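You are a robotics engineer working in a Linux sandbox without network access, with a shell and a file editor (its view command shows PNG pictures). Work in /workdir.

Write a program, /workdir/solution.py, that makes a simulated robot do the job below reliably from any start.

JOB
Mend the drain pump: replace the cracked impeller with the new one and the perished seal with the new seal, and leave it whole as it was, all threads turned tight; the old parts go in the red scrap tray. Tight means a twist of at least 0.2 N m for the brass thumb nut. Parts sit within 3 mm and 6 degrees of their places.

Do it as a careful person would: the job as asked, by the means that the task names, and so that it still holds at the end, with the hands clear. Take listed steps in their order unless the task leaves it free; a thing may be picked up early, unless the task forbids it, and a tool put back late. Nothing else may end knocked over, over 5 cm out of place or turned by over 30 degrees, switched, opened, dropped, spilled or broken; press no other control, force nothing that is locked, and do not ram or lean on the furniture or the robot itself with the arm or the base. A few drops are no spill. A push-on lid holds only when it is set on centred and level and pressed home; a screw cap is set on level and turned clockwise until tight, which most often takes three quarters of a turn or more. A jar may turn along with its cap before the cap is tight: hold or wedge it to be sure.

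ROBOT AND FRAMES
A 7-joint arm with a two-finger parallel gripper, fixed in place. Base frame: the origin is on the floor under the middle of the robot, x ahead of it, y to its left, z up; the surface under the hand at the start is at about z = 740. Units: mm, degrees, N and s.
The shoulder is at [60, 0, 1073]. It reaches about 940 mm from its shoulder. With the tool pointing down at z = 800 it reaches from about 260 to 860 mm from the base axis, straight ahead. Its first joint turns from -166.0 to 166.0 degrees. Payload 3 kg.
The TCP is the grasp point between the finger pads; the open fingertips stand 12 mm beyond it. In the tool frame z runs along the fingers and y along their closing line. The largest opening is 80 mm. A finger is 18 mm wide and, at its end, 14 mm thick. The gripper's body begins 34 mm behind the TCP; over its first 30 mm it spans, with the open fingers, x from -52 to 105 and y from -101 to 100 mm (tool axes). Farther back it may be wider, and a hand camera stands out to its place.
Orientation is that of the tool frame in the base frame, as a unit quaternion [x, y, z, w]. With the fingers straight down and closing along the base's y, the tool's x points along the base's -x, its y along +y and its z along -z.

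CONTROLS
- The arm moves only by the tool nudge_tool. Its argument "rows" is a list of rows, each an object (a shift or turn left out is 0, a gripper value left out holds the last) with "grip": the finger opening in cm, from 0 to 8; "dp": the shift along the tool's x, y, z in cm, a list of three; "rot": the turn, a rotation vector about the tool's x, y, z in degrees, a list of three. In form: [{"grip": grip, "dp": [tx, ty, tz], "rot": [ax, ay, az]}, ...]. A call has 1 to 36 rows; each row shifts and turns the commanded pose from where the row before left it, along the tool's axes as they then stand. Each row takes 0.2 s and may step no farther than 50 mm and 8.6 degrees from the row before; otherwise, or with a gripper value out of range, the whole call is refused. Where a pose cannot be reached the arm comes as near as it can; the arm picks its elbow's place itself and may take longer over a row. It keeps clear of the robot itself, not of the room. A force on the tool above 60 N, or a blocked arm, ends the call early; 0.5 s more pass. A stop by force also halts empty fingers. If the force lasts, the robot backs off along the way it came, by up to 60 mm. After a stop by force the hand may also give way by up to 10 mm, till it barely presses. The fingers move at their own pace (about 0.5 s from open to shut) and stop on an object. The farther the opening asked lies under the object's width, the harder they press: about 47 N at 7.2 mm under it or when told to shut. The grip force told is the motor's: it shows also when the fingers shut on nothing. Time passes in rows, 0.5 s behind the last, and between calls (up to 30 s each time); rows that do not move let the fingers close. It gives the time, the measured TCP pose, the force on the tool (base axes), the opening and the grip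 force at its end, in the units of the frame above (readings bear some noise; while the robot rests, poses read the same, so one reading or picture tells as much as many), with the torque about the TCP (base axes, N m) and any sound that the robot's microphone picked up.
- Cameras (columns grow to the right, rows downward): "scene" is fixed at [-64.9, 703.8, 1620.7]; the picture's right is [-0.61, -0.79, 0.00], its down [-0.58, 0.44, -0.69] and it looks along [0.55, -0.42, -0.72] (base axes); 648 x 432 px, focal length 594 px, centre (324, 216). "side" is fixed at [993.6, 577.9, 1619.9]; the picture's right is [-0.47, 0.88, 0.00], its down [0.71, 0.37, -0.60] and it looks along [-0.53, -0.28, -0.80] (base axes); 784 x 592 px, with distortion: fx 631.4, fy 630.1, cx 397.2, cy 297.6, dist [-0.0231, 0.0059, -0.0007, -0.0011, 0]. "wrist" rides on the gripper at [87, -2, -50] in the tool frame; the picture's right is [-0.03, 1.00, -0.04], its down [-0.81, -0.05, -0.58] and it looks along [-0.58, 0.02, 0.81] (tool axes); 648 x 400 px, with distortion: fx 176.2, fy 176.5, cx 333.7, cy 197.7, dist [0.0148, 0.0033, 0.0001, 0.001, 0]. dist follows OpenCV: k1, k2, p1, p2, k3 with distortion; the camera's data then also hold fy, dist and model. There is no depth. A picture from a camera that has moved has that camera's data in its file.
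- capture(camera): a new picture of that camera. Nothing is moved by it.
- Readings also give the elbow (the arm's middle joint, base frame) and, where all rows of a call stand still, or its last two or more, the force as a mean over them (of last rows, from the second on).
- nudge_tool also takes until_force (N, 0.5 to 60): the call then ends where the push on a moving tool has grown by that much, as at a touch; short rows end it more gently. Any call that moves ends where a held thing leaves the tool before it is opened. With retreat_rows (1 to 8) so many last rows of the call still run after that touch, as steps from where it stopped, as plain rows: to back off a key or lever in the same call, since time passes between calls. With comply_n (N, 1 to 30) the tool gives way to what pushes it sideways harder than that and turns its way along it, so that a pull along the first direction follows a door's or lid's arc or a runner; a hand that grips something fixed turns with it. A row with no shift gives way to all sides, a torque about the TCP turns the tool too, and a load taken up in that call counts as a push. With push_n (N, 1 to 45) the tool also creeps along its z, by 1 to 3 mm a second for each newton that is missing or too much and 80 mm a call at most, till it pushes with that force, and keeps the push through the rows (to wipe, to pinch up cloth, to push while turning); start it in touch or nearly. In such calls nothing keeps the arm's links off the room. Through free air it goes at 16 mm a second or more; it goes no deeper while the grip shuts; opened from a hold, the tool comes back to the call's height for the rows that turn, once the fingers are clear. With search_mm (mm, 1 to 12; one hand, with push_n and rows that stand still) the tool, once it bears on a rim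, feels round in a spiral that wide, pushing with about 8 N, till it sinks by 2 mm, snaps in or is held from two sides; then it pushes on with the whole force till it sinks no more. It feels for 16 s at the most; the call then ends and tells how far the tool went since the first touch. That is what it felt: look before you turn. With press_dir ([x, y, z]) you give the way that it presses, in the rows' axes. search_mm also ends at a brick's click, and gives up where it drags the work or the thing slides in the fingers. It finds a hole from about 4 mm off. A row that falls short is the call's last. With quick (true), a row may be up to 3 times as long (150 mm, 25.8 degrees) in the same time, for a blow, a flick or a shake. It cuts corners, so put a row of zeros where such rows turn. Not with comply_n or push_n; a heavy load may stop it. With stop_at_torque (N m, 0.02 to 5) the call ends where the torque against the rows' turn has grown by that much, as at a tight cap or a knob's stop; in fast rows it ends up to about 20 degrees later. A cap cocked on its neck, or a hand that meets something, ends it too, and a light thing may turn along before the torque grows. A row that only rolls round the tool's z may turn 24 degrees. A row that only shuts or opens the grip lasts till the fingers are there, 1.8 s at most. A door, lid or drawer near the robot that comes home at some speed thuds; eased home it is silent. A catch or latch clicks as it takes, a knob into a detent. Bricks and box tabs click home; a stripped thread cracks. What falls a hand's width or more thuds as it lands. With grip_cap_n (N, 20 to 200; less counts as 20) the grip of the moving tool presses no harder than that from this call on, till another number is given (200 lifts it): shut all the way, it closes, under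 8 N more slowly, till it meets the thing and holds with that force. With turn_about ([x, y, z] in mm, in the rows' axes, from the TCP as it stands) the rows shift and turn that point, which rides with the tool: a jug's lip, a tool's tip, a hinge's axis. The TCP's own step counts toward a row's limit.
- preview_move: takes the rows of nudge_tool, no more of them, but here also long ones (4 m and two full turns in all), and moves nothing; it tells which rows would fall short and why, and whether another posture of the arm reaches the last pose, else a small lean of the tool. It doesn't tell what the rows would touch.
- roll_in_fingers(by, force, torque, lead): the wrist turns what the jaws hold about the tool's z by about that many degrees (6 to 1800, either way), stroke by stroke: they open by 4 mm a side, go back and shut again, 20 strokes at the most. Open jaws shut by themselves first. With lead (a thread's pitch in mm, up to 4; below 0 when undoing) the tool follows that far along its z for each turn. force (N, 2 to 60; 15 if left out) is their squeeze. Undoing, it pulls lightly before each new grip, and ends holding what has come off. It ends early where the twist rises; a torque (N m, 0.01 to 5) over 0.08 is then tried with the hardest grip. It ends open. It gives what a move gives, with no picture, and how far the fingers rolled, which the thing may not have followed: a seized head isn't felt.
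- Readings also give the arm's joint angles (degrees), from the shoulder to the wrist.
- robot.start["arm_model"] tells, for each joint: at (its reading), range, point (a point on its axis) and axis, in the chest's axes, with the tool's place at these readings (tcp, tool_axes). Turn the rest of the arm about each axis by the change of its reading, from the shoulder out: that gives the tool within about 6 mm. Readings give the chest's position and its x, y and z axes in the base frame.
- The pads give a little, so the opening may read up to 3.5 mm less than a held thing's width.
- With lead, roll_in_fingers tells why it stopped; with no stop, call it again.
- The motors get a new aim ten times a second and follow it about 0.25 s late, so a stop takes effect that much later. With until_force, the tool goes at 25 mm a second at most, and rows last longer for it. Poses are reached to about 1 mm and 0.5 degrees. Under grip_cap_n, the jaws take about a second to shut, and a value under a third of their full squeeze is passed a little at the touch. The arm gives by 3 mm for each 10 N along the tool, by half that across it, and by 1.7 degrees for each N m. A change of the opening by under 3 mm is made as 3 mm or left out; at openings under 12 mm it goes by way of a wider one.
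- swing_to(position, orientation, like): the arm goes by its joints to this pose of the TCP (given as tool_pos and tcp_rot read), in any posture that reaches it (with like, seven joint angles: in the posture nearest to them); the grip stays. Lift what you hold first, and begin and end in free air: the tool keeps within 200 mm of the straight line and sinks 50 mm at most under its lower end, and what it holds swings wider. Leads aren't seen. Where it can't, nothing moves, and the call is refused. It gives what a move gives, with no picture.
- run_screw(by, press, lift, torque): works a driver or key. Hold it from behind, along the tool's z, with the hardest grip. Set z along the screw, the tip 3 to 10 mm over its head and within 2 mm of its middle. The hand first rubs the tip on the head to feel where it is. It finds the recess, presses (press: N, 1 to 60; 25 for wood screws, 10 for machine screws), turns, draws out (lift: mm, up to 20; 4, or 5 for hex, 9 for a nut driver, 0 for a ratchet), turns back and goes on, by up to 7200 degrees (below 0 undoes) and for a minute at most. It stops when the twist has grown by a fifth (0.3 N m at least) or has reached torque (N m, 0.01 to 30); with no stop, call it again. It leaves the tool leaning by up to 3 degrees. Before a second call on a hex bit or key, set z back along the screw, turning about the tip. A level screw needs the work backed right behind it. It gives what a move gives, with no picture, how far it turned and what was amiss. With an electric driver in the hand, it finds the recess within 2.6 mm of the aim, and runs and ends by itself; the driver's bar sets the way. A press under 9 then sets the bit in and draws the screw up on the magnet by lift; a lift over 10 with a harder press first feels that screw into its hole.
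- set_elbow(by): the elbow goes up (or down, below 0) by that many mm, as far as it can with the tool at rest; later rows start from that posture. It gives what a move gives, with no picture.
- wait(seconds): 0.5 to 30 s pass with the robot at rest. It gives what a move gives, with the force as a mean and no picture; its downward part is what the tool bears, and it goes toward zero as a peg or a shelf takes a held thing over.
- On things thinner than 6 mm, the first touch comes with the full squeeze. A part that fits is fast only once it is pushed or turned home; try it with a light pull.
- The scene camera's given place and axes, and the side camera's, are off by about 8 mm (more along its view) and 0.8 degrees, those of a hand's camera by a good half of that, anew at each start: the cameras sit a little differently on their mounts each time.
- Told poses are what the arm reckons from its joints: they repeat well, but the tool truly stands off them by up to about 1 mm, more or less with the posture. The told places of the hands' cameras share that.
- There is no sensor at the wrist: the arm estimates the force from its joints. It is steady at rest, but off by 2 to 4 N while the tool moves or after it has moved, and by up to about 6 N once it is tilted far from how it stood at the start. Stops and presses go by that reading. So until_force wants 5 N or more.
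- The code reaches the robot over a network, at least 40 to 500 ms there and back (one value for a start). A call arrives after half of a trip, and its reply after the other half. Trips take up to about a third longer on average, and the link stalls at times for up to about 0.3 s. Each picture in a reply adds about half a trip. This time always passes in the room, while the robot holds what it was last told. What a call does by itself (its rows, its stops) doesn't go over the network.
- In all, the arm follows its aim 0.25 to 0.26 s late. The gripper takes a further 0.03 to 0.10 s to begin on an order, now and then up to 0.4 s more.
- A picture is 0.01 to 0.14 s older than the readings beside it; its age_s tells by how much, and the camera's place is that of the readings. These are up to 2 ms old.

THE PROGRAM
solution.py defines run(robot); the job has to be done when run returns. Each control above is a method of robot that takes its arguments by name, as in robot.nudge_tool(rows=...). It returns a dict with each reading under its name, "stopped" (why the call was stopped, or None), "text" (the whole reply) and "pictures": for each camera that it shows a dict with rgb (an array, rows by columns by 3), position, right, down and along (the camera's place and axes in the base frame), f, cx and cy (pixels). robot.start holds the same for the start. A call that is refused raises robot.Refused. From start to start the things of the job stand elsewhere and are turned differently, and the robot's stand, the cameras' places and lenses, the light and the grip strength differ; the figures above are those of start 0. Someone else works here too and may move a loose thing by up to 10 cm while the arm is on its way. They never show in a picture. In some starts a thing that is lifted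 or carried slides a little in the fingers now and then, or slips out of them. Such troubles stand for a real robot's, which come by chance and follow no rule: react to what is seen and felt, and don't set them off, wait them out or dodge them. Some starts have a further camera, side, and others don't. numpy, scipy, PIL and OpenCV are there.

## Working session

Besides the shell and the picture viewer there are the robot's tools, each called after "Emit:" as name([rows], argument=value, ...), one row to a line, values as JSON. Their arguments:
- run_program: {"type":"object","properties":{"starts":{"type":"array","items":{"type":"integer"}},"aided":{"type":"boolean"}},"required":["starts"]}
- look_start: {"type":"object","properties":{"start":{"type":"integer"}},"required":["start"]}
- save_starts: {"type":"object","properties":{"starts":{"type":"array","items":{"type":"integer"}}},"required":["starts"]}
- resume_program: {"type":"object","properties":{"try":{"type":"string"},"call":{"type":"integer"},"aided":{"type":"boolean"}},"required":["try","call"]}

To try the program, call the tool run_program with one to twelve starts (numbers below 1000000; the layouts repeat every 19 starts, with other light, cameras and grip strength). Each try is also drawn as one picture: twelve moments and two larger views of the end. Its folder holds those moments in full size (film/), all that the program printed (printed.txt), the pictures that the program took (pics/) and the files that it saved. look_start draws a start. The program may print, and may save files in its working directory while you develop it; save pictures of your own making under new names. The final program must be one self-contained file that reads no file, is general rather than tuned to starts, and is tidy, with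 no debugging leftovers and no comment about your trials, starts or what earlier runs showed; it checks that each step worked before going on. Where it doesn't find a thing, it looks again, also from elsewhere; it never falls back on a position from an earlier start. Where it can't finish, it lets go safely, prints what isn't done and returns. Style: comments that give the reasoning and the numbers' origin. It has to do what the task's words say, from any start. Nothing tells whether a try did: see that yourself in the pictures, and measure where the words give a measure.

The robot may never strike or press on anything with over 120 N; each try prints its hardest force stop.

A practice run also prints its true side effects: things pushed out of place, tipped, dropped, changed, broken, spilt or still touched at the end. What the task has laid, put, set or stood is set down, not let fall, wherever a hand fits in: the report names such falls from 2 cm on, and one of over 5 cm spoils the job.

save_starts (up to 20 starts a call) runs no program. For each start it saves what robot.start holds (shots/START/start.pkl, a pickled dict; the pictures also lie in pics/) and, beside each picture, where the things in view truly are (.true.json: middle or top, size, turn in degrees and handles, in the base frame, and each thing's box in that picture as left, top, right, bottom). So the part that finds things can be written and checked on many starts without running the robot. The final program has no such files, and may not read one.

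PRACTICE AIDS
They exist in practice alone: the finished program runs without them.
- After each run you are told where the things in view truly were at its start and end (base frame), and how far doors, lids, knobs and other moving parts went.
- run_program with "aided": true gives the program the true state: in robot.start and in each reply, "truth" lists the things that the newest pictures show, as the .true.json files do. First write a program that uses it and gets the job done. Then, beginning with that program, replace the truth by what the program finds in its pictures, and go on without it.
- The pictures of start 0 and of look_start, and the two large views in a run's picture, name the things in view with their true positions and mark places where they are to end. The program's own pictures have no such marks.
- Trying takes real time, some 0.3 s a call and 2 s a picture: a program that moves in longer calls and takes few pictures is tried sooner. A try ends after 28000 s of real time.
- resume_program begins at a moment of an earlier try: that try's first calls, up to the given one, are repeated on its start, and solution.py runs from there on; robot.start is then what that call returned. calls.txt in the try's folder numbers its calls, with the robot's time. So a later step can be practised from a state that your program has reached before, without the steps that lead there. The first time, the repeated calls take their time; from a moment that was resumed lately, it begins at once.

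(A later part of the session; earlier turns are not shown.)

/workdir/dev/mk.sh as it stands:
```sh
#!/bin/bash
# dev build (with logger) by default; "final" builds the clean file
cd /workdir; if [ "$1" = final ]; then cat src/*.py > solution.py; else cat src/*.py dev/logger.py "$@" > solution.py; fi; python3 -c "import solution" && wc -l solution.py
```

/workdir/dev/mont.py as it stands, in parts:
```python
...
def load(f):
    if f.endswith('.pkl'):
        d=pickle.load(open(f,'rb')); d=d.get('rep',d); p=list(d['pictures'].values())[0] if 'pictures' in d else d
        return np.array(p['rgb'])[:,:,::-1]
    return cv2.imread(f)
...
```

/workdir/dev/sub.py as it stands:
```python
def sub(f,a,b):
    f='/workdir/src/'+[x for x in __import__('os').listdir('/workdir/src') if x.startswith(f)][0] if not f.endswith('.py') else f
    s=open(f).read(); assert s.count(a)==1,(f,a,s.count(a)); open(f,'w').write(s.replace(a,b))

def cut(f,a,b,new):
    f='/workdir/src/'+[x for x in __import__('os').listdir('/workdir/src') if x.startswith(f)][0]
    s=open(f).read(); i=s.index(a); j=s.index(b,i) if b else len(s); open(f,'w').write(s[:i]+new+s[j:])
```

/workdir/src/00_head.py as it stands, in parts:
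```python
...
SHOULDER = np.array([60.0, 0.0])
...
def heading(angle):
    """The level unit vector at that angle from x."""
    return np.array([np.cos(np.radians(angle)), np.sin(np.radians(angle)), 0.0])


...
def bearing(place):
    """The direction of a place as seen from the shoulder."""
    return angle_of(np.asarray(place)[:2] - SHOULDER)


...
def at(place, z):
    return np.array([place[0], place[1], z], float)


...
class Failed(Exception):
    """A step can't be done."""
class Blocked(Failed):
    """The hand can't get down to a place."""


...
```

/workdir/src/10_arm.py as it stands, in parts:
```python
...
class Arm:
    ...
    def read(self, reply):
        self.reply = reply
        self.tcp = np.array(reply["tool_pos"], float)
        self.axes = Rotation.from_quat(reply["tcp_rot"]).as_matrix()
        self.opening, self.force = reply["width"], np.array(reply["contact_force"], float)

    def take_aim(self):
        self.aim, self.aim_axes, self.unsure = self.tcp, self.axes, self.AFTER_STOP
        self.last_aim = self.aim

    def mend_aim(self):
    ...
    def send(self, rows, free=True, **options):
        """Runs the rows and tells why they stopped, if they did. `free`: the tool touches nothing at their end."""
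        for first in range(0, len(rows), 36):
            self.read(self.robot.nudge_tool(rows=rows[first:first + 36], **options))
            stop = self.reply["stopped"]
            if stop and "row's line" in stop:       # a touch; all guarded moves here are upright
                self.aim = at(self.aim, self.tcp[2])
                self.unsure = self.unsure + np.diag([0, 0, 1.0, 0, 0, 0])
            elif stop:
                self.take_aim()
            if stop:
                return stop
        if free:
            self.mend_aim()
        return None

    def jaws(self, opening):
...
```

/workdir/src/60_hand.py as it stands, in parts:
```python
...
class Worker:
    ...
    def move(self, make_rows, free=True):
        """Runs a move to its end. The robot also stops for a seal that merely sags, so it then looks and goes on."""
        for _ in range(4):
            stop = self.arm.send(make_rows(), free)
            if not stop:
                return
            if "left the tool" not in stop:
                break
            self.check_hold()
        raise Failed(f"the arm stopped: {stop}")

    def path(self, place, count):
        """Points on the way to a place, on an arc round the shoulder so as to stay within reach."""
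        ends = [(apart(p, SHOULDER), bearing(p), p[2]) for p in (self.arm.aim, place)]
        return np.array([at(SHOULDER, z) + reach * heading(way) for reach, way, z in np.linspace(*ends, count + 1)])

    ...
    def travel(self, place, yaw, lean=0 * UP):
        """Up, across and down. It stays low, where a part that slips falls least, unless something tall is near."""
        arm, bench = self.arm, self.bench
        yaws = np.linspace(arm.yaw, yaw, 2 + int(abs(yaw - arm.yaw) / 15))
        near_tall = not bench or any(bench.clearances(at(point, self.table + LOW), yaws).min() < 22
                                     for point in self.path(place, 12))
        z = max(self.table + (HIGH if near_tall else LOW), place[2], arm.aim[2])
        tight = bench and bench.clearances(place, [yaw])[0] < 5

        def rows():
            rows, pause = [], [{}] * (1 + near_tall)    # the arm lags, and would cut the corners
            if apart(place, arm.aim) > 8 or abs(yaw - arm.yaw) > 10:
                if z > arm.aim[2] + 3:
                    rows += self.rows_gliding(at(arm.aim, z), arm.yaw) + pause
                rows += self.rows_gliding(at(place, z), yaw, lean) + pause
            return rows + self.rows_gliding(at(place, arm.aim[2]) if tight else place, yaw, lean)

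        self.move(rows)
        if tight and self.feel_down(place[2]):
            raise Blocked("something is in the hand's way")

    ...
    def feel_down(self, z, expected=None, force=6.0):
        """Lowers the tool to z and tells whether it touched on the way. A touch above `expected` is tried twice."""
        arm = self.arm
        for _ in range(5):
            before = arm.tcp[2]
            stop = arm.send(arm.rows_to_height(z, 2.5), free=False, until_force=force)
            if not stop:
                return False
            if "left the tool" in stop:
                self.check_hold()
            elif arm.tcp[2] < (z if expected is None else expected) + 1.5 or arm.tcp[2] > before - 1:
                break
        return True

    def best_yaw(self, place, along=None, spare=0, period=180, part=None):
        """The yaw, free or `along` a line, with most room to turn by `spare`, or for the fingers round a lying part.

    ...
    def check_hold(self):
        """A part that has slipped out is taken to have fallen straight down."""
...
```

```bash
cd /workdir && cat > dev/elbow.py <<'E'
import pickle,glob,sys,numpy as np
for r in sys.argv[1:]:
  for d in sorted(glob.glob(f'/workdir/runs/{int(r):03d}_start*')):
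    o=[]
    for f in sorted(glob.glob(d+'/v*.pkl')):
        l=pickle.load(open(f,'rb'))['last']; t=np.array(l['tool_pos'])-(60,0,1073); e=np.array(l['elbow'])-(60,0,1073)
        o.append(int((t[0]*e[1]-t[1]*e[0])/np.hypot(*t[:2])))
    print(d[-7:],o[::3],max(np.abs(o)))
E
python3 dev/elbow.py 36 32 40
```

```text
start19 [-9, 0, -15, 16, -35, -77, -48, -59, -65, -121, -125, -187] 187
start20 [0, -10, -55, -6, -14, -59, -115, -104, -124, -163, -163] 189
start21 [8, -6, -26, -3, 96, 171, 149, 107, 147, 81, -101, 75] 221
start22 [-10, -7, -48, -4, -47, -91, -109, -53, -93, -100, -169] 169
start23 [-11, -2, -24, 11, -39, 144, 109, 46, -140, -130, -153, -99, -132] 195
start24 [-3, 4, 0, 24, 5, -35, -91, -71, -72, -93, -148, -67] 148
start25 [-14, -2, -25, 1, -6, -41, -24, -14, -43, -55, -101] 101
start26 [-1, -7, -28, -1, -6, -32, -20, -24, 7, -27, -42, -47] 72
_start0 [7, -13, -35, -1, -51, -87, -89, 151, 88, 98, 63] 185
start11 [0, -12, -43, -2, -44, -33, -129, -124, -52, -95, -71, -87] 189
start12 [-9, -8, -5, 0, -16, -38] 88
start14 [3, 9, 7, 16, 28, -18, 7, -5, -47, -61, -23, -77] 77
start15 [-14, -7, -30, 3, 173, 164, 44, 230, 149, 183, 155, 134, 41] 231
start16 [-5, -15, -52, -15, -119, -30, -184, -63, -37, -47, -107, -42] 184
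start17 [-13, 1, -12, 5, -17, -61, -60, -33, -90, -32, -139] 139
start18 [1, -3, -32, 0, -21, -70, -31, -40, -60, -56, -126] 126
start12 [-144, 105, -92, 75, 151, 263, 250, 256] 263
```

```bash
cd /workdir && python3 - <<'E'
import sys; sys.path.insert(0,'dev')
from sub import *
sub('10','''        if free:
            self.mend_aim()
        return None
''','''        if free and np.linalg.norm(self.tcp - self.aim) > 12:
            self.take_aim()
            return "it fell short"
        if free:
            self.mend_aim()
        return None

    def raise_elbow(self):
        """Turns of the hand make the elbow creep sideways and down, until it would cramp the arm."""
        if abs((self.reply["elbow"] - at(SHOULDER, 0)) @ heading(bearing(self.tcp) + 90)) > 90:
            self.read(self.robot.set_elbow(by=300))
            self.take_aim()
''')
sub('60','''            if "left the tool" not in stop:
                break
            self.check_hold()
        raise Failed(f"the arm stopped: {stop}")
''','''            if "left the tool" in stop:
                self.check_hold()
            elif "fell short" in stop:
                self.arm.raise_elbow()
            else:
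                break
        raise Blocked(f"the arm stopped: {stop}")
''')
sub('60','''        arm, bench = self.arm, self.bench
        yaws = np.linspace(arm.yaw, yaw''','''        arm, bench = self.arm, self.bench
        if not self.held:
            arm.raise_elbow()
        yaws = np.linspace(arm.yaw, yaw''')
sub('00','"""The hand can\'t get down to a place."""','"""The hand can\'t get to a place."""')
E
cat > dev/x2.py <<'E'
def exp(w,robot):
    arm=w.arm
    for i in range(3):
        print(arm.reply['elbow'],arm.tcp,arm.yaw,arm.reply['time']); r=robot.set_elbow(by=300); arm.read(r); print(r['elbow'],arm.tcp,r['stopped'],r['time'],r['joint angles'],r['text'][-120:] if i==0 else ''); arm.take_aim()
        w.travel(np.array([[500,-200,950.],[400,400,950.],[700,200,930.]][i]),[100,-20,0][i]); print(arm.tcp,arm.aim)
E
python3 dev/mkres.py runs/032_start12 open_pump dev/x2.py && python3 -c "import solution"
```

```text
(no output)
```

Emit:
resume_program(try="032_start12", call=139, aided=true)

```text
start 12: the program ran to its end; ended at 343 s after 8 calls; force stops 0; side effects: none; picture: runs/041_start12/film.png
truly, at the start (base frame, mm): drain pump middle [501.0, 182.0, 800.0], turned -46.0 degrees; new impeller middle [549.0, -170.0, 762.0], turned -83.0 degrees; new seal middle [552.0, -50.0, 760.0], turned -106.0 degrees; pump cover middle [501.0, 182.0, 852.0], turned -46.0 degrees; brass thumb nut middle [462.0, 222.0, 847.0], turned -46.0 degrees; brass thumb nut middle [539.0, 142.0, 847.0], turned -46.0 degrees; perished seal middle [501.0, 182.0, 829.0], turned -46.0 degrees; pump scrap top [513.0, 480.0, 748.0], turned -92.0 degrees; spares board middle [505.0, -37.0, 750.0], turned -106.0 degrees
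truly, at the end (base frame, mm): drain pump middle [502.0, 182.0, 800.0], turned -46.0 degrees; new impeller middle [549.0, -170.0, 762.0], turned -83.0 degrees; new seal middle [552.0, -50.0, 760.0], turned -106.0 degrees; pump cover middle [721.0, -39.0, 764.0], turned -73.0 degrees; brass thumb nut middle [602.0, 361.0, 753.0], turned 17.0 degrees; brass thumb nut middle [392.0, 355.0, 753.0], turned 153.0 degrees; cracked impeller middle [502.0, 182.0, 833.0], turned -46.0 degrees; perished seal middle [502.0, 183.0, 829.0], turned -46.0 degrees; pump scrap top [513.0, 480.0, 748.0], turned -92.0 degrees; rice box middle [804.0, 211.0, 839.0], turned -153.0 degrees; spares board middle [505.0, -37.0, 750.0], turned -106.0 degrees; red scrap tray middle [513.0, 480.0, 756.0], turned -92.0 degrees
[314.0, -126.9, 1234.9] [720.9 -39.6 813.7] 16.681843588488746 312.0
[322.0, -54.0, 1259.9] [721.2 -39.2 813.9] None 313.4 [-15.9, 40.8, 13.6, 100.2, -13.4, 40.7, -11.9] arm can: row 1
chest position: [0.1, 0.1, 1072.9]
chest axes: [[1.0, 0.0001, 0.0], [-0.0001, 1.0, 0.0], [0.0, 0.0, 1.0]]
[ 499.3 -199.5  950.1] [ 499.36 -199.51  950.13]
[132.1, -31.1, 1390.2] [ 499.3 -199.5  950.1] 99.95025477802608 317.4
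[132.1, -31.1, 1390.2] [ 499.5 -199.4  950.2] None 318.3 [-44.6, -0.8, 20.2, 139.2, 0.2, 41.6, -124.4] 
[400.6 400.6 949.3] [400.63 400.56 949.33]
[161.0, 64.9, 1377.0] [400.6 400.6 949.3] -20.115927014079944 322.9
[161.0, 64.9, 1377.0] [400.9 400.5 949.4] None 323.8 [1.8, 8.8, 48.0, 130.6, -9.3, 43.9, 76.3] 
[700.  200.9 929.6] [699.45 200.03 930.03]
```

```bash
cd /workdir && python3 - <<'E'
import sys; sys.path.insert(0,'dev')
from sub import *
sub('10','''        if free and np.linalg.norm(self.tcp - self.aim) > 12:
            self.take_aim()
            return "it fell short"
        if free:
            self.mend_aim()
        return None
''','''        off = np.linalg.norm(self.tcp - self.aim) * free
        if off > 5:                     # after rows that fall short, the robot counts from where it got to
            self.take_aim()
        elif free:
            self.mend_aim()
        return "it fell short" if off > 20 else None
''')
E
dev/mk.sh
```

```text
1837 solution.py
```

Emit:
run_program(starts=[27,28,29,30,31,32,33,34,35,36,37,38], aided=true)

```text
start 27: the program ran to its end; ended at 758 s after 358 calls; force stops 0; side effects: none; picture: runs/042_start27/film.png
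truly, at the start (base frame, mm): drain pump middle [540.0, 525.0, 787.0], turned -85.0 degrees; new impeller middle [386.0, 321.0, 749.0], turned -46.0 degrees; new seal middle [636.0, 236.0, 747.0], turned -71.0 degrees; pump cover middle [540.0, 524.0, 840.0], turned -85.0 degrees; brass thumb nut middle [534.0, 580.0, 835.0], turned -85.0 degrees; brass thumb nut middle [545.0, 469.0, 835.0], turned -85.0 degrees; perished seal middle [540.0, 525.0, 816.0], turned -84.0 degrees; pump scrap top [483.0, 749.0, 736.0], turned -116.0 degrees; spares board middle [591.0, 221.0, 737.0], turned -71.0 degrees; hand cream tube middle [342.0, 480.0, 824.0], turned -126.0 degrees
truly, at the end (base frame, mm): drain pump middle [539.0, 524.0, 787.0], turned -84.0 degrees; new impeller middle [539.0, 524.0, 820.0], turned -29.0 degrees; new seal middle [539.0, 524.0, 816.0], turned 5.0 degrees; pump cover middle [539.0, 523.0, 840.0], turned -84.0 degrees; brass thumb nut middle [533.0, 579.0, 835.0], turned -35.0 degrees; brass thumb nut middle [544.0, 468.0, 835.0], turned -20.0 degrees; cracked impeller middle [431.0, 748.0, 753.0], turned -75.0 degrees; perished seal middle [500.0, 755.0, 739.0], turned -109.0 degrees; pump scrap top [494.0, 755.0, 736.0], turned -115.0 degrees; hand cream tube middle [342.0, 480.0, 824.0], turned -126.0 degrees; red scrap tray middle [494.0, 755.0, 745.0], turned -115.0 degrees
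The pump is put together with its new parts.

start 28: the program ran to its end; ended at 794 s after 365 calls; force stops 0; side effects: none; picture: runs/042_start28/film.png
truly, at the start (base frame, mm): drain pump middle [521.0, 394.0, 794.0], turned -45.0 degrees; new impeller middle [790.0, 236.0, 759.0], turned 144.0 degrees; new seal middle [642.0, 123.0, 759.0], turned -88.0 degrees; pump cover middle [521.0, 394.0, 843.0], turned -45.0 degrees; brass thumb nut middle [485.0, 430.0, 838.0], turned -45.0 degrees; brass thumb nut middle [558.0, 357.0, 838.0], turned -45.0 degrees; perished seal middle [521.0, 394.0, 821.0], turned -45.0 degrees; pump scrap top [559.0, 640.0, 746.0], turned -80.0 degrees; spares board middle [593.0, 121.0, 749.0], turned -88.0 degrees
truly, at the end (base frame, mm): drain pump middle [520.0, 396.0, 794.0], turned -45.0 degrees; new impeller middle [520.0, 397.0, 825.0], turned 132.0 degrees; new seal middle [520.0, 397.0, 821.0], turned 46.0 degrees; pump cover middle [521.0, 397.0, 843.0], turned -45.0 degrees; brass thumb nut middle [483.0, 433.0, 838.0], turned 36.0 degrees; brass thumb nut middle [557.0, 360.0, 838.0], turned 26.0 degrees; cracked impeller middle [510.0, 614.0, 763.0], turned -42.0 degrees; perished seal middle [569.0, 649.0, 750.0], turned -78.0 degrees; pump scrap top [559.0, 640.0, 746.0], turned -80.0 degrees; black beans tin middle [762.0, 421.0, 798.0], turned -3.0 degrees; red scrap tray middle [559.0, 640.0, 754.0], turned -80.0 degrees
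The pump is put together with its new parts.

start 29: the program ran to its end; ended at 782 s after 411 calls; force stops 0; side effects: none; picture: runs/042_start29/film.png
truly, at the start (base frame, mm): drain pump middle [511.0, 511.0, 798.0], turned -55.0 degrees; new impeller middle [610.0, 139.0, 763.0], turned -75.0 degrees; new seal middle [544.0, 192.0, 761.0], turned -93.0 degrees; pump cover middle [511.0, 511.0, 846.0], turned -55.0 degrees; brass thumb nut middle [482.0, 553.0, 841.0], turned -55.0 degrees; brass thumb nut middle [540.0, 469.0, 841.0], turned -55.0 degrees; perished seal middle [511.0, 511.0, 824.0], turned -55.0 degrees; pump scrap top [403.0, 665.0, 751.0], turned -67.0 degrees; red scrap tray middle [403.0, 665.0, 759.0], turned -67.0 degrees; spares board middle [495.0, 195.0, 752.0], turned -93.0 degrees
truly, at the end (base frame, mm): drain pump middle [511.0, 511.0, 798.0], turned -55.0 degrees; new impeller middle [510.0, 511.0, 828.0], turned 4.0 degrees; new seal middle [510.0, 511.0, 824.0], turned 33.0 degrees; pump cover middle [511.0, 511.0, 846.0], turned -55.0 degrees; brass thumb nut middle [481.0, 553.0, 841.0], turned -52.0 degrees; brass thumb nut middle [540.0, 469.0, 841.0], turned -39.0 degrees; cracked impeller middle [374.0, 630.0, 767.0], turned -50.0 degrees; perished seal middle [410.0, 672.0, 754.0], turned -95.0 degrees; pump scrap top [403.0, 666.0, 751.0], turned -67.0 degrees; red scrap tray middle [403.0, 666.0, 759.0], turned -67.0 degrees
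Trying again, as the new impeller slipped from the fingers.
The pump is put together with its new parts.

start 30: the program ran to its end; ended at 814 s after 376 calls; force stops 0; side effects: none; picture: runs/042_start30/film.png
truly, at the start (base frame, mm): drain pump middle [369.0, 500.0, 791.0], turned -60.0 degrees; new impeller middle [457.0, 295.0, 755.0], turned 178.0 degrees; new seal middle [517.0, 149.0, 752.0], turned -96.0 degrees; pump cover middle [369.0, 500.0, 842.0], turned -60.0 degrees; brass thumb nut middle [342.0, 546.0, 837.0], turned -60.0 degrees; brass thumb nut middle [397.0, 453.0, 837.0], turned -60.0 degrees; perished seal middle [369.0, 500.0, 819.0], turned -60.0 degrees; pump scrap top [440.0, 685.0, 742.0], turned -90.0 degrees
truly, at the end (base frame, mm): drain pump middle [368.0, 499.0, 791.0], turned -59.0 degrees; new impeller middle [368.0, 499.0, 823.0], turned -171.0 degrees; new seal middle [369.0, 500.0, 819.0], turned 29.0 degrees; pump cover middle [369.0, 500.0, 842.0], turned -59.0 degrees; brass thumb nut middle [341.0, 546.0, 837.0], turned -19.0 degrees; brass thumb nut middle [396.0, 453.0, 837.0], turned 4.0 degrees; cracked impeller middle [402.0, 665.0, 759.0], turned 114.0 degrees; perished seal middle [453.0, 693.0, 745.0], turned -91.0 degrees; pump scrap top [441.0, 686.0, 742.0], turned -90.0 degrees; red scrap tray middle [441.0, 686.0, 750.0], turned -90.0 degrees
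Trying again, as the thumb nut slipped from the fingers.
The pump is put together with its new parts.

start 31: the program ran to its end; ended at 778 s after 369 calls; force stops 0; side effects: none; picture: runs/042_start31/film.png
truly, at the start (base frame, mm): drain pump middle [501.0, 182.0, 800.0], turned -46.0 degrees; new impeller middle [549.0, -170.0, 762.0], turned -83.0 degrees; new seal middle [552.0, -50.0, 760.0], turned -106.0 degrees; pump cover middle [501.0, 182.0, 852.0], turned -46.0 degrees; brass thumb nut middle [462.0, 222.0, 847.0], turned -46.0 degrees; brass thumb nut middle [539.0, 142.0, 847.0], turned -46.0 degrees; perished seal middle [501.0, 182.0, 829.0], turned -46.0 degrees; pump scrap top [513.0, 480.0, 748.0], turned -92.0 degrees; spares board middle [505.0, -37.0, 750.0], turned -106.0 degrees
truly, at the end (base frame, mm): drain pump middle [500.0, 182.0, 800.0], turned -46.0 degrees; new impeller middle [501.0, 182.0, 833.0], turned -106.0 degrees; new seal middle [501.0, 182.0, 829.0], turned 45.0 degrees; pump cover middle [500.0, 181.0, 852.0], turned -46.0 degrees; brass thumb nut middle [462.0, 222.0, 847.0], turned 152.0 degrees; brass thumb nut middle [539.0, 141.0, 847.0], turned 146.0 degrees; cracked impeller middle [464.0, 464.0, 766.0], turned -30.0 degrees; perished seal middle [526.0, 491.0, 751.0], turned 87.0 degrees; pump scrap top [513.0, 481.0, 748.0], turned -92.0 degrees; rice box middle [804.0, 211.0, 839.0], turned -153.0 degrees; spares board middle [505.0, -37.0, 750.0], turned -106.0 degrees; red scrap tray middle [513.0, 481.0, 756.0], turned -92.0 degrees
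The pump is put together with its new parts.

start 32: the program ran to its end; ended at 1067 s after 484 calls; force stops 1, the hardest at 60 N; side effects: none; picture: runs/042_start32/film.png
truly, at the start (base frame, mm): drain pump middle [514.0, 474.0, 794.0], turned -148.0 degrees; new impeller middle [588.0, 325.0, 757.0], turned -67.0 degrees; new seal middle [590.0, 105.0, 756.0], turned -99.0 degrees; pump cover middle [514.0, 474.0, 846.0], turned -148.0 degrees; brass thumb nut middle [560.0, 503.0, 840.0], turned -148.0 degrees; brass thumb nut middle [468.0, 445.0, 840.0], turned -148.0 degrees; perished seal middle [514.0, 474.0, 823.0], turned -148.0 degrees; pump scrap top [481.0, 700.0, 744.0], turned -60.0 degrees; spares board middle [540.0, 112.0, 746.0], turned -99.0 degrees
truly, at the end (base frame, mm): drain pump middle [512.0, 478.0, 794.0], turned -150.0 degrees; new impeller middle [513.0, 478.0, 826.0], turned -90.0 degrees; new seal middle [513.0, 478.0, 823.0], turned -60.0 degrees; pump cover middle [513.0, 478.0, 846.0], turned -150.0 degrees; brass thumb nut middle [559.0, 506.0, 840.0], turned -156.0 degrees; brass thumb nut middle [465.0, 451.0, 840.0], turned -118.0 degrees; cracked impeller middle [453.0, 660.0, 761.0], turned -124.0 degrees; perished seal middle [486.0, 721.0, 748.0], turned -65.0 degrees; pump scrap top [483.0, 705.0, 744.0], turned -60.0 degrees; peas tin middle [743.0, 591.0, 795.0], turned -133.0 degrees; red scrap tray middle [483.0, 705.0, 753.0], turned -60.0 degrees
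The pump is put together with its new parts.

start 33: the program ran to its end; ended at 739 s after 361 calls; force stops 0; side effects: none; picture: runs/042_start33/film.png
truly, at the start (base frame, mm): drain pump middle [747.0, 319.0, 799.0], turned -41.0 degrees; new impeller middle [507.0, 222.0, 762.0], turned 83.0 degrees; new seal middle [667.0, 12.0, 761.0], turned -114.0 degrees; pump cover middle [747.0, 319.0, 849.0], turned -41.0 degrees; brass thumb nut middle [707.0, 354.0, 844.0], turned -41.0 degrees; brass thumb nut middle [788.0, 284.0, 844.0], turned -41.0 degrees; perished seal middle [747.0, 319.0, 826.0], turned -41.0 degrees; pump scrap top [591.0, 520.0, 750.0], turned -108.0 degrees; spares board middle [622.0, 33.0, 752.0], turned -114.0 degrees
truly, at the end (base frame, mm): drain pump middle [747.0, 319.0, 799.0], turned -41.0 degrees; new impeller middle [746.0, 319.0, 830.0], turned 79.0 degrees; new seal middle [747.0, 319.0, 826.0], turned 49.0 degrees; pump cover middle [746.0, 319.0, 849.0], turned -41.0 degrees; brass thumb nut middle [707.0, 354.0, 844.0], turned -33.0 degrees; brass thumb nut middle [787.0, 284.0, 844.0], turned -32.0 degrees; cracked impeller middle [537.0, 519.0, 766.0], turned -28.0 degrees; perished seal middle [606.0, 527.0, 753.0], turned 71.0 degrees; pump scrap top [592.0, 522.0, 750.0], turned -109.0 degrees; red scrap tray middle [592.0, 522.0, 758.0], turned -109.0 degrees
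The pump is put together with its new parts.

start 34: the program ran to its end; ended at 741 s after 374 calls; force stops 0; side effects: none; picture: runs/042_start34/film.png
truly, at the start (base frame, mm): drain pump middle [424.0, 508.0, 801.0], turned -63.0 degrees; new impeller middle [388.0, 201.0, 769.0], turned 78.0 degrees; new seal middle [540.0, 152.0, 761.0], turned -93.0 degrees; pump cover middle [424.0, 508.0, 853.0], turned -63.0 degrees; brass thumb nut middle [399.0, 557.0, 848.0], turned -63.0 degrees; brass thumb nut middle [449.0, 458.0, 848.0], turned -63.0 degrees; perished seal middle [424.0, 508.0, 830.0], turned -63.0 degrees; pump scrap top [411.0, 714.0, 749.0], turned -85.0 degrees
truly, at the end (base frame, mm): drain pump middle [423.0, 507.0, 801.0], turned -63.0 degrees; new impeller middle [423.0, 507.0, 834.0], turned 60.0 degrees; new seal middle [422.0, 508.0, 830.0], turned 57.0 degrees; pump cover middle [423.0, 508.0, 853.0], turned -63.0 degrees; brass thumb nut middle [397.0, 557.0, 848.0], turned -10.0 degrees; brass thumb nut middle [448.0, 458.0, 848.0], turned 0.0 degrees; cracked impeller middle [360.0, 683.0, 767.0], turned 122.0 degrees; perished seal middle [421.0, 728.0, 752.0], turned -86.0 degrees; pump scrap top [411.0, 714.0, 749.0], turned -85.0 degrees; red scrap tray middle [411.0, 714.0, 757.0], turned -85.0 degrees; rice box middle [744.0, 452.0, 840.0], turned -54.0 degrees
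Trying again, as the new seal slipped from the fingers.
The pump is put together with its new parts.

start 35: the program ran to its end; ended at 594 s after 332 calls; force stops 0; side effects: none; picture: runs/042_start35/film.png
truly, at the start (base frame, mm): drain pump middle [373.0, 472.0, 788.0], turned -120.0 degrees; new impeller middle [550.0, 328.0, 752.0], turned -106.0 degrees; new seal middle [538.0, 214.0, 751.0], turned -76.0 degrees; pump cover middle [373.0, 472.0, 837.0], turned -120.0 degrees; brass thumb nut middle [399.0, 518.0, 832.0], turned -120.0 degrees; brass thumb nut middle [347.0, 427.0, 832.0], turned -120.0 degrees; pump scrap top [370.0, 709.0, 740.0], turned -89.0 degrees
truly, at the end (base frame, mm): drain pump middle [372.0, 472.0, 788.0], turned -120.0 degrees; new impeller middle [372.0, 472.0, 819.0], turned -118.0 degrees; new seal middle [373.0, 473.0, 815.0], turned -29.0 degrees; pump cover middle [616.0, 433.0, 755.0], turned -122.0 degrees; brass thumb nut middle [575.0, 539.0, 744.0], turned 11.0 degrees; brass thumb nut middle [330.0, 268.0, 744.0], turned 2.0 degrees; cracked impeller middle [325.0, 690.0, 757.0], turned -118.0 degrees; perished seal middle [384.0, 721.0, 743.0], turned -91.0 degrees; pump scrap top [370.0, 709.0, 740.0], turned -89.0 degrees; red scrap tray middle [370.0, 709.0, 749.0], turned -89.0 degrees
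Stopped, as the new seal won't seat. Not done: fitting the new seal; refitting the cover and tightening the nuts.

start 36: the program ran to its end; ended at 733 s after 338 calls; force stops 0; side effects: none; picture: runs/042_start36/film.png
truly, at the start (base frame, mm): drain pump middle [628.0, 293.0, 795.0], turned -73.0 degrees; new impeller middle [693.0, 121.0, 758.0], turned -154.0 degrees; new seal middle [639.0, -57.0, 756.0], turned -99.0 degrees; pump cover middle [628.0, 293.0, 846.0], turned -73.0 degrees; brass thumb nut middle [612.0, 345.0, 841.0], turned -73.0 degrees; brass thumb nut middle [645.0, 241.0, 841.0], turned -73.0 degrees; perished seal middle [628.0, 293.0, 823.0], turned -73.0 degrees; pump scrap top [642.0, 508.0, 745.0], turned -83.0 degrees; peas tin middle [422.0, 111.0, 796.0], turned -4.0 degrees; red scrap tray middle [642.0, 508.0, 753.0], turned -83.0 degrees
truly, at the end (base frame, mm): drain pump middle [629.0, 292.0, 795.0], turned -73.0 degrees; new impeller middle [629.0, 292.0, 827.0], turned -132.0 degrees; new seal middle [629.0, 292.0, 823.0], turned 17.0 degrees; pump cover middle [630.0, 292.0, 846.0], turned -73.0 degrees; brass thumb nut middle [613.0, 344.0, 841.0], turned -76.0 degrees; brass thumb nut middle [645.0, 240.0, 841.0], turned -84.0 degrees; cracked impeller middle [592.0, 486.0, 762.0], turned -65.0 degrees; perished seal middle [654.0, 517.0, 748.0], turned -85.0 degrees; pump scrap top [643.0, 509.0, 745.0], turned -83.0 degrees; red scrap tray middle [643.0, 509.0, 753.0], turned -83.0 degrees; peas tin middle [422.0, 111.0, 796.0], turned -4.0 degrees
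The pump is put together with its new parts.

start 37: the program ran to its end; ended at 770 s after 365 calls; force stops 0; side effects: none; picture: runs/042_start37/film.png
truly, at the start (base frame, mm): drain pump middle [747.0, 218.0, 789.0], turned -133.0 degrees; new impeller middle [788.0, 32.0, 755.0], turned 19.0 degrees; new seal middle [649.0, -13.0, 753.0], turned -101.0 degrees; pump cover middle [747.0, 218.0, 838.0], turned -133.0 degrees; brass thumb nut middle [782.0, 255.0, 833.0], turned -133.0 degrees; brass thumb nut middle [712.0, 181.0, 833.0], turned -133.0 degrees; perished seal middle [747.0, 218.0, 816.0], turned -133.0 degrees; pump scrap top [635.0, 553.0, 743.0], turned -114.0 degrees; lubricant can middle [506.0, 360.0, 833.0], turned 83.0 degrees
truly, at the end (base frame, mm): drain pump middle [747.0, 218.0, 789.0], turned -133.0 degrees; new impeller middle [747.0, 217.0, 820.0], turned 48.0 degrees; new seal middle [747.0, 217.0, 816.0], turned -44.0 degrees; pump cover middle [748.0, 218.0, 838.0], turned -133.0 degrees; brass thumb nut middle [782.0, 255.0, 833.0], turned 101.0 degrees; brass thumb nut middle [712.0, 180.0, 833.0], turned 120.0 degrees; cracked impeller middle [587.0, 549.0, 759.0], turned -115.0 degrees; perished seal middle [650.0, 558.0, 746.0], turned -120.0 degrees; pump scrap top [635.0, 553.0, 743.0], turned -114.0 degrees; pickles jar middle [946.0, 84.0, 801.0], turned 163.0 degrees; lubricant can middle [506.0, 360.0, 833.0], turned 83.0 degrees
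The pump is put together with its new parts.

start 38: the program ran to its end; ended at 756 s after 379 calls; force stops 0; side effects: none; picture: runs/042_start38/film.png
truly, at the start (base frame, mm): drain pump middle [443.0, 399.0, 794.0], turned -72.0 degrees; new impeller middle [480.0, 152.0, 757.0], turned -1.0 degrees; new seal middle [544.0, 36.0, 756.0], turned -79.0 degrees; pump cover middle [443.0, 399.0, 845.0], turned -72.0 degrees; brass thumb nut middle [426.0, 450.0, 840.0], turned -72.0 degrees; brass thumb nut middle [461.0, 348.0, 840.0], turned -72.0 degrees; cracked impeller middle [443.0, 399.0, 826.0], turned -72.0 degrees; pump scrap top [548.0, 588.0, 744.0], turned -133.0 degrees; peaches jar middle [336.0, 182.0, 803.0], turned 137.0 degrees; spares board middle [497.0, 27.0, 746.0], turned -79.0 degrees
truly, at the end (base frame, mm): drain pump middle [443.0, 399.0, 794.0], turned -71.0 degrees; new impeller middle [442.0, 399.0, 826.0], turned -8.0 degrees; new seal middle [443.0, 399.0, 822.0], turned 18.0 degrees; pump cover middle [443.0, 400.0, 845.0], turned -71.0 degrees; brass thumb nut middle [425.0, 450.0, 840.0], turned 53.0 degrees; brass thumb nut middle [460.0, 348.0, 840.0], turned 57.0 degrees; cracked impeller middle [575.0, 541.0, 761.0], turned 102.0 degrees; perished seal middle [543.0, 602.0, 747.0], turned -134.0 degrees; pump scrap top [550.0, 590.0, 744.0], turned -133.0 degrees; red scrap tray middle [550.0, 590.0, 752.0], turned -133.0 degrees; peaches jar middle [336.0, 182.0, 803.0], turned 137.0 degrees
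truly, parts that move: brown carton back bottom flap turns from 90 (shut) to 0 (open) degrees: 0 at the start, 0 to 0 on the way, 0 at the end; brown carton back wall turns from 90 (shut) to 0 (open) degrees: 178 at the start, 178 to 178 on the way, 178 at the end
The pump is put together with its new parts.
```

```bash
cd /workdir && cp -r src bak/src_042 && python3 dev/sm.py 42; wc src/*
```

```text
27: p0.9 |U r8 p1.1 |U r8 p0.7 |off-c p0.3 |off-c w17 |scrap p0.7 |off-p |scrap |fit_im S w6 p0.2 |fit_se p-0.3 |fit_co |D r4 T r4 T r1 T p-0.1 |D r7 T r1 T p-0.6
28: p0.7 |U r9 p0.9 |U r9 p0.8 |off-c p0.5 |off-c w12 |scrap p0.8 |off-p |scrap |fit_im S w5 p-0.2 |fit_se L0.20 p0.0 |fit_co |D r9 T r1 T p0.2 |D r9 T r1 T p-0.2
29: p0.9 |U r8 p0.7 |U r8 p0.3 |off-c p0.4 |off-c w11 |scrap p0.2 |off-p |scrap |fit_im left<thud> !new impeller slipped from the L0.05 L0.05 L0.06 L0.02 L0.03 L0.05 L0.04 L0.05 L0.08 L0.05 L0.04 L0.06 L0.05 L0.06 f L0.17 L0.17 L0.23 L0.17 L0.20 L0.18 L0.23 L0.22 L0.12 L0.18 L0.17 L0.15 |fit_im S w4 p-0.2 |fit_se L0.22 p0.3 |fit_co |D S r8 T r1 T r1 T p-0.1 |D r8 T r1 T p0.0
30: p0.6 |U r9 p0.7 |U r9 p0.6 |off-c p0.4 |off-c w8 |scrap p0.5 |off-p |scrap |fit_im w6 p0.0 |fit_se L0.20 p0.1 |fit_co |D left<thud> !thumb nut slipped from the fi |D r9 T r1 T p-0.1 |D r2 T r7 T r1 T p0.2
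31: p0.4 |U r9 p0.7 |U r9 p0.5 |off-c p-0.1 |off-c w10 |scrap p0.5 |off-p |scrap |fit_im S w7 p0.2 |fit_se p0.1 |fit_co |D r9 T r1 T p0.1 |D r9 T r1 T p-0.1
32: p0.8 |U r8 p0.6 |U r8 p0.7 |off-c p0.2 |off-c w17 p17.1 L0.21 L0.21 f L0.14 L0.14 L0.08 L0.20 L0.11 L0.12 L0.12 L0.12 L0.16 L0.15 L0.15 L0.15 L0.16 f L0.11 L0.11 L0.14 L0.07 L0.14 L0.08 L0.12 L0.22 L0.15 L0.10 L0.11 L0.14 L0.18 L0.12 FORCE f L0.12 L0.12 L0.13 L0.17 L0.19 L0.22 L0.18 L0.15 L0.19 L0.16 L0.16 L0.15 f L0.11 L0.11 L0.08 L0.17 L0.11 L0.12 L0.16 L0.11 L0.12 L0.14 L0.14 L0.13 L0.15 L0.19 f L0.17 L0.17 L0.17 L0.21 L0.20 L0.20 L0.17 L0.12 L0.22 L0.15 L0.17 L0.15 L0.19 f |scrap L0.20 L0.20 L0.06 L0.07 p0.5 |off-p |scrap |fit_im S w7 p-0.1 |fit_se L0.18 L0.22 p-0.1 |fit_co |D r8 T r1 T p-0.3 |D r8 T r1 T p0.1
33: p0.9 |U r9 p0.7 |U r9 p0.8 |off-c p0.1 |off-c w10 |scrap p0.6 |off-p |scrap |fit_im w3 p-0.1 |fit_se L0.23 p-0.1 |fit_co |D r9 T r1 T p-0.2 |D r9 T r1 T p-0.2
34: p0.8 |U r8 p0.7 |U r8 p0.5 |off-c p0.2 |off-c w8 |scrap p0.5 |off-p |scrap |fit_im w4 p0.0 |fit_se <thud> L0.01 !new seal slipped from the fin L0.10 L0.10 f f f f f f f f f |fit_se L0.23 p0.3 |fit_co |D r8 T r1 T p-0.2 |D r8 T r1 T p-0.0
35: p0.8 |U r8 p1.9 |U r8 p2.3 |off-c p1.8 |off-c w16 |scrap p2.2 |off-p |scrap |fit_im SLID new-imp[,3,-2,-1]t0 S w3 p0.0 |fit_se L0.18 L0.23 p2.5 L0.17 L0.23 p2.4 L0.20 L0.21 p2.4 L0.18 L0.22 p2.5 L0.19 L0.21 p2.6 !new seal won't seat")
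36: p0.5 |U r8 p0.3 |U r8 p0.5 |off-c p0.0 |off-c w7 |scrap p0.0 |off-p |scrap |fit_im w2 p-0.3 |fit_se L0.21 p0.1 |fit_co |D r8 T r1 T p-0.1 |D r8 T r1 T p0.1
37: p0.4 |U r9 p0.7 |U r9 p0.3 |off-c p-0.1 |off-c w14 |scrap p0.2 |off-p |scrap |fit_im w4 p0.2 |fit_se L0.20 p0.1 |fit_co |D r9 T r1 T p0.3 |D r9 T r1 T p-0.2
38: p0.6 |U r9 p0.6 |U r9 p0.6 |off-c p0.2 |off-c w14 |scrap p0.6 |off-p |scrap |fit_im w8 p0.0 |fit_se L0.21 L0.22 p-0.1 |fit_co |D SLID thumb-n[1,0,3]t0 r9 T r1 T p0.1 |D r9 T r1 T p0.1
   67   221  1738 src/00_head.py
  124   717  5803 src/10_arm.py
  112   783  5766 src/20_view.py
  287  1906 14778 src/30_fit.py
   96   822  5573 src/35_parts.py
  140   991  7890 src/50_map.py
  459  3091 25189 src/60_hand.py
  488  2908 25114 src/70_job.py
 1773 11439 91851 total
```

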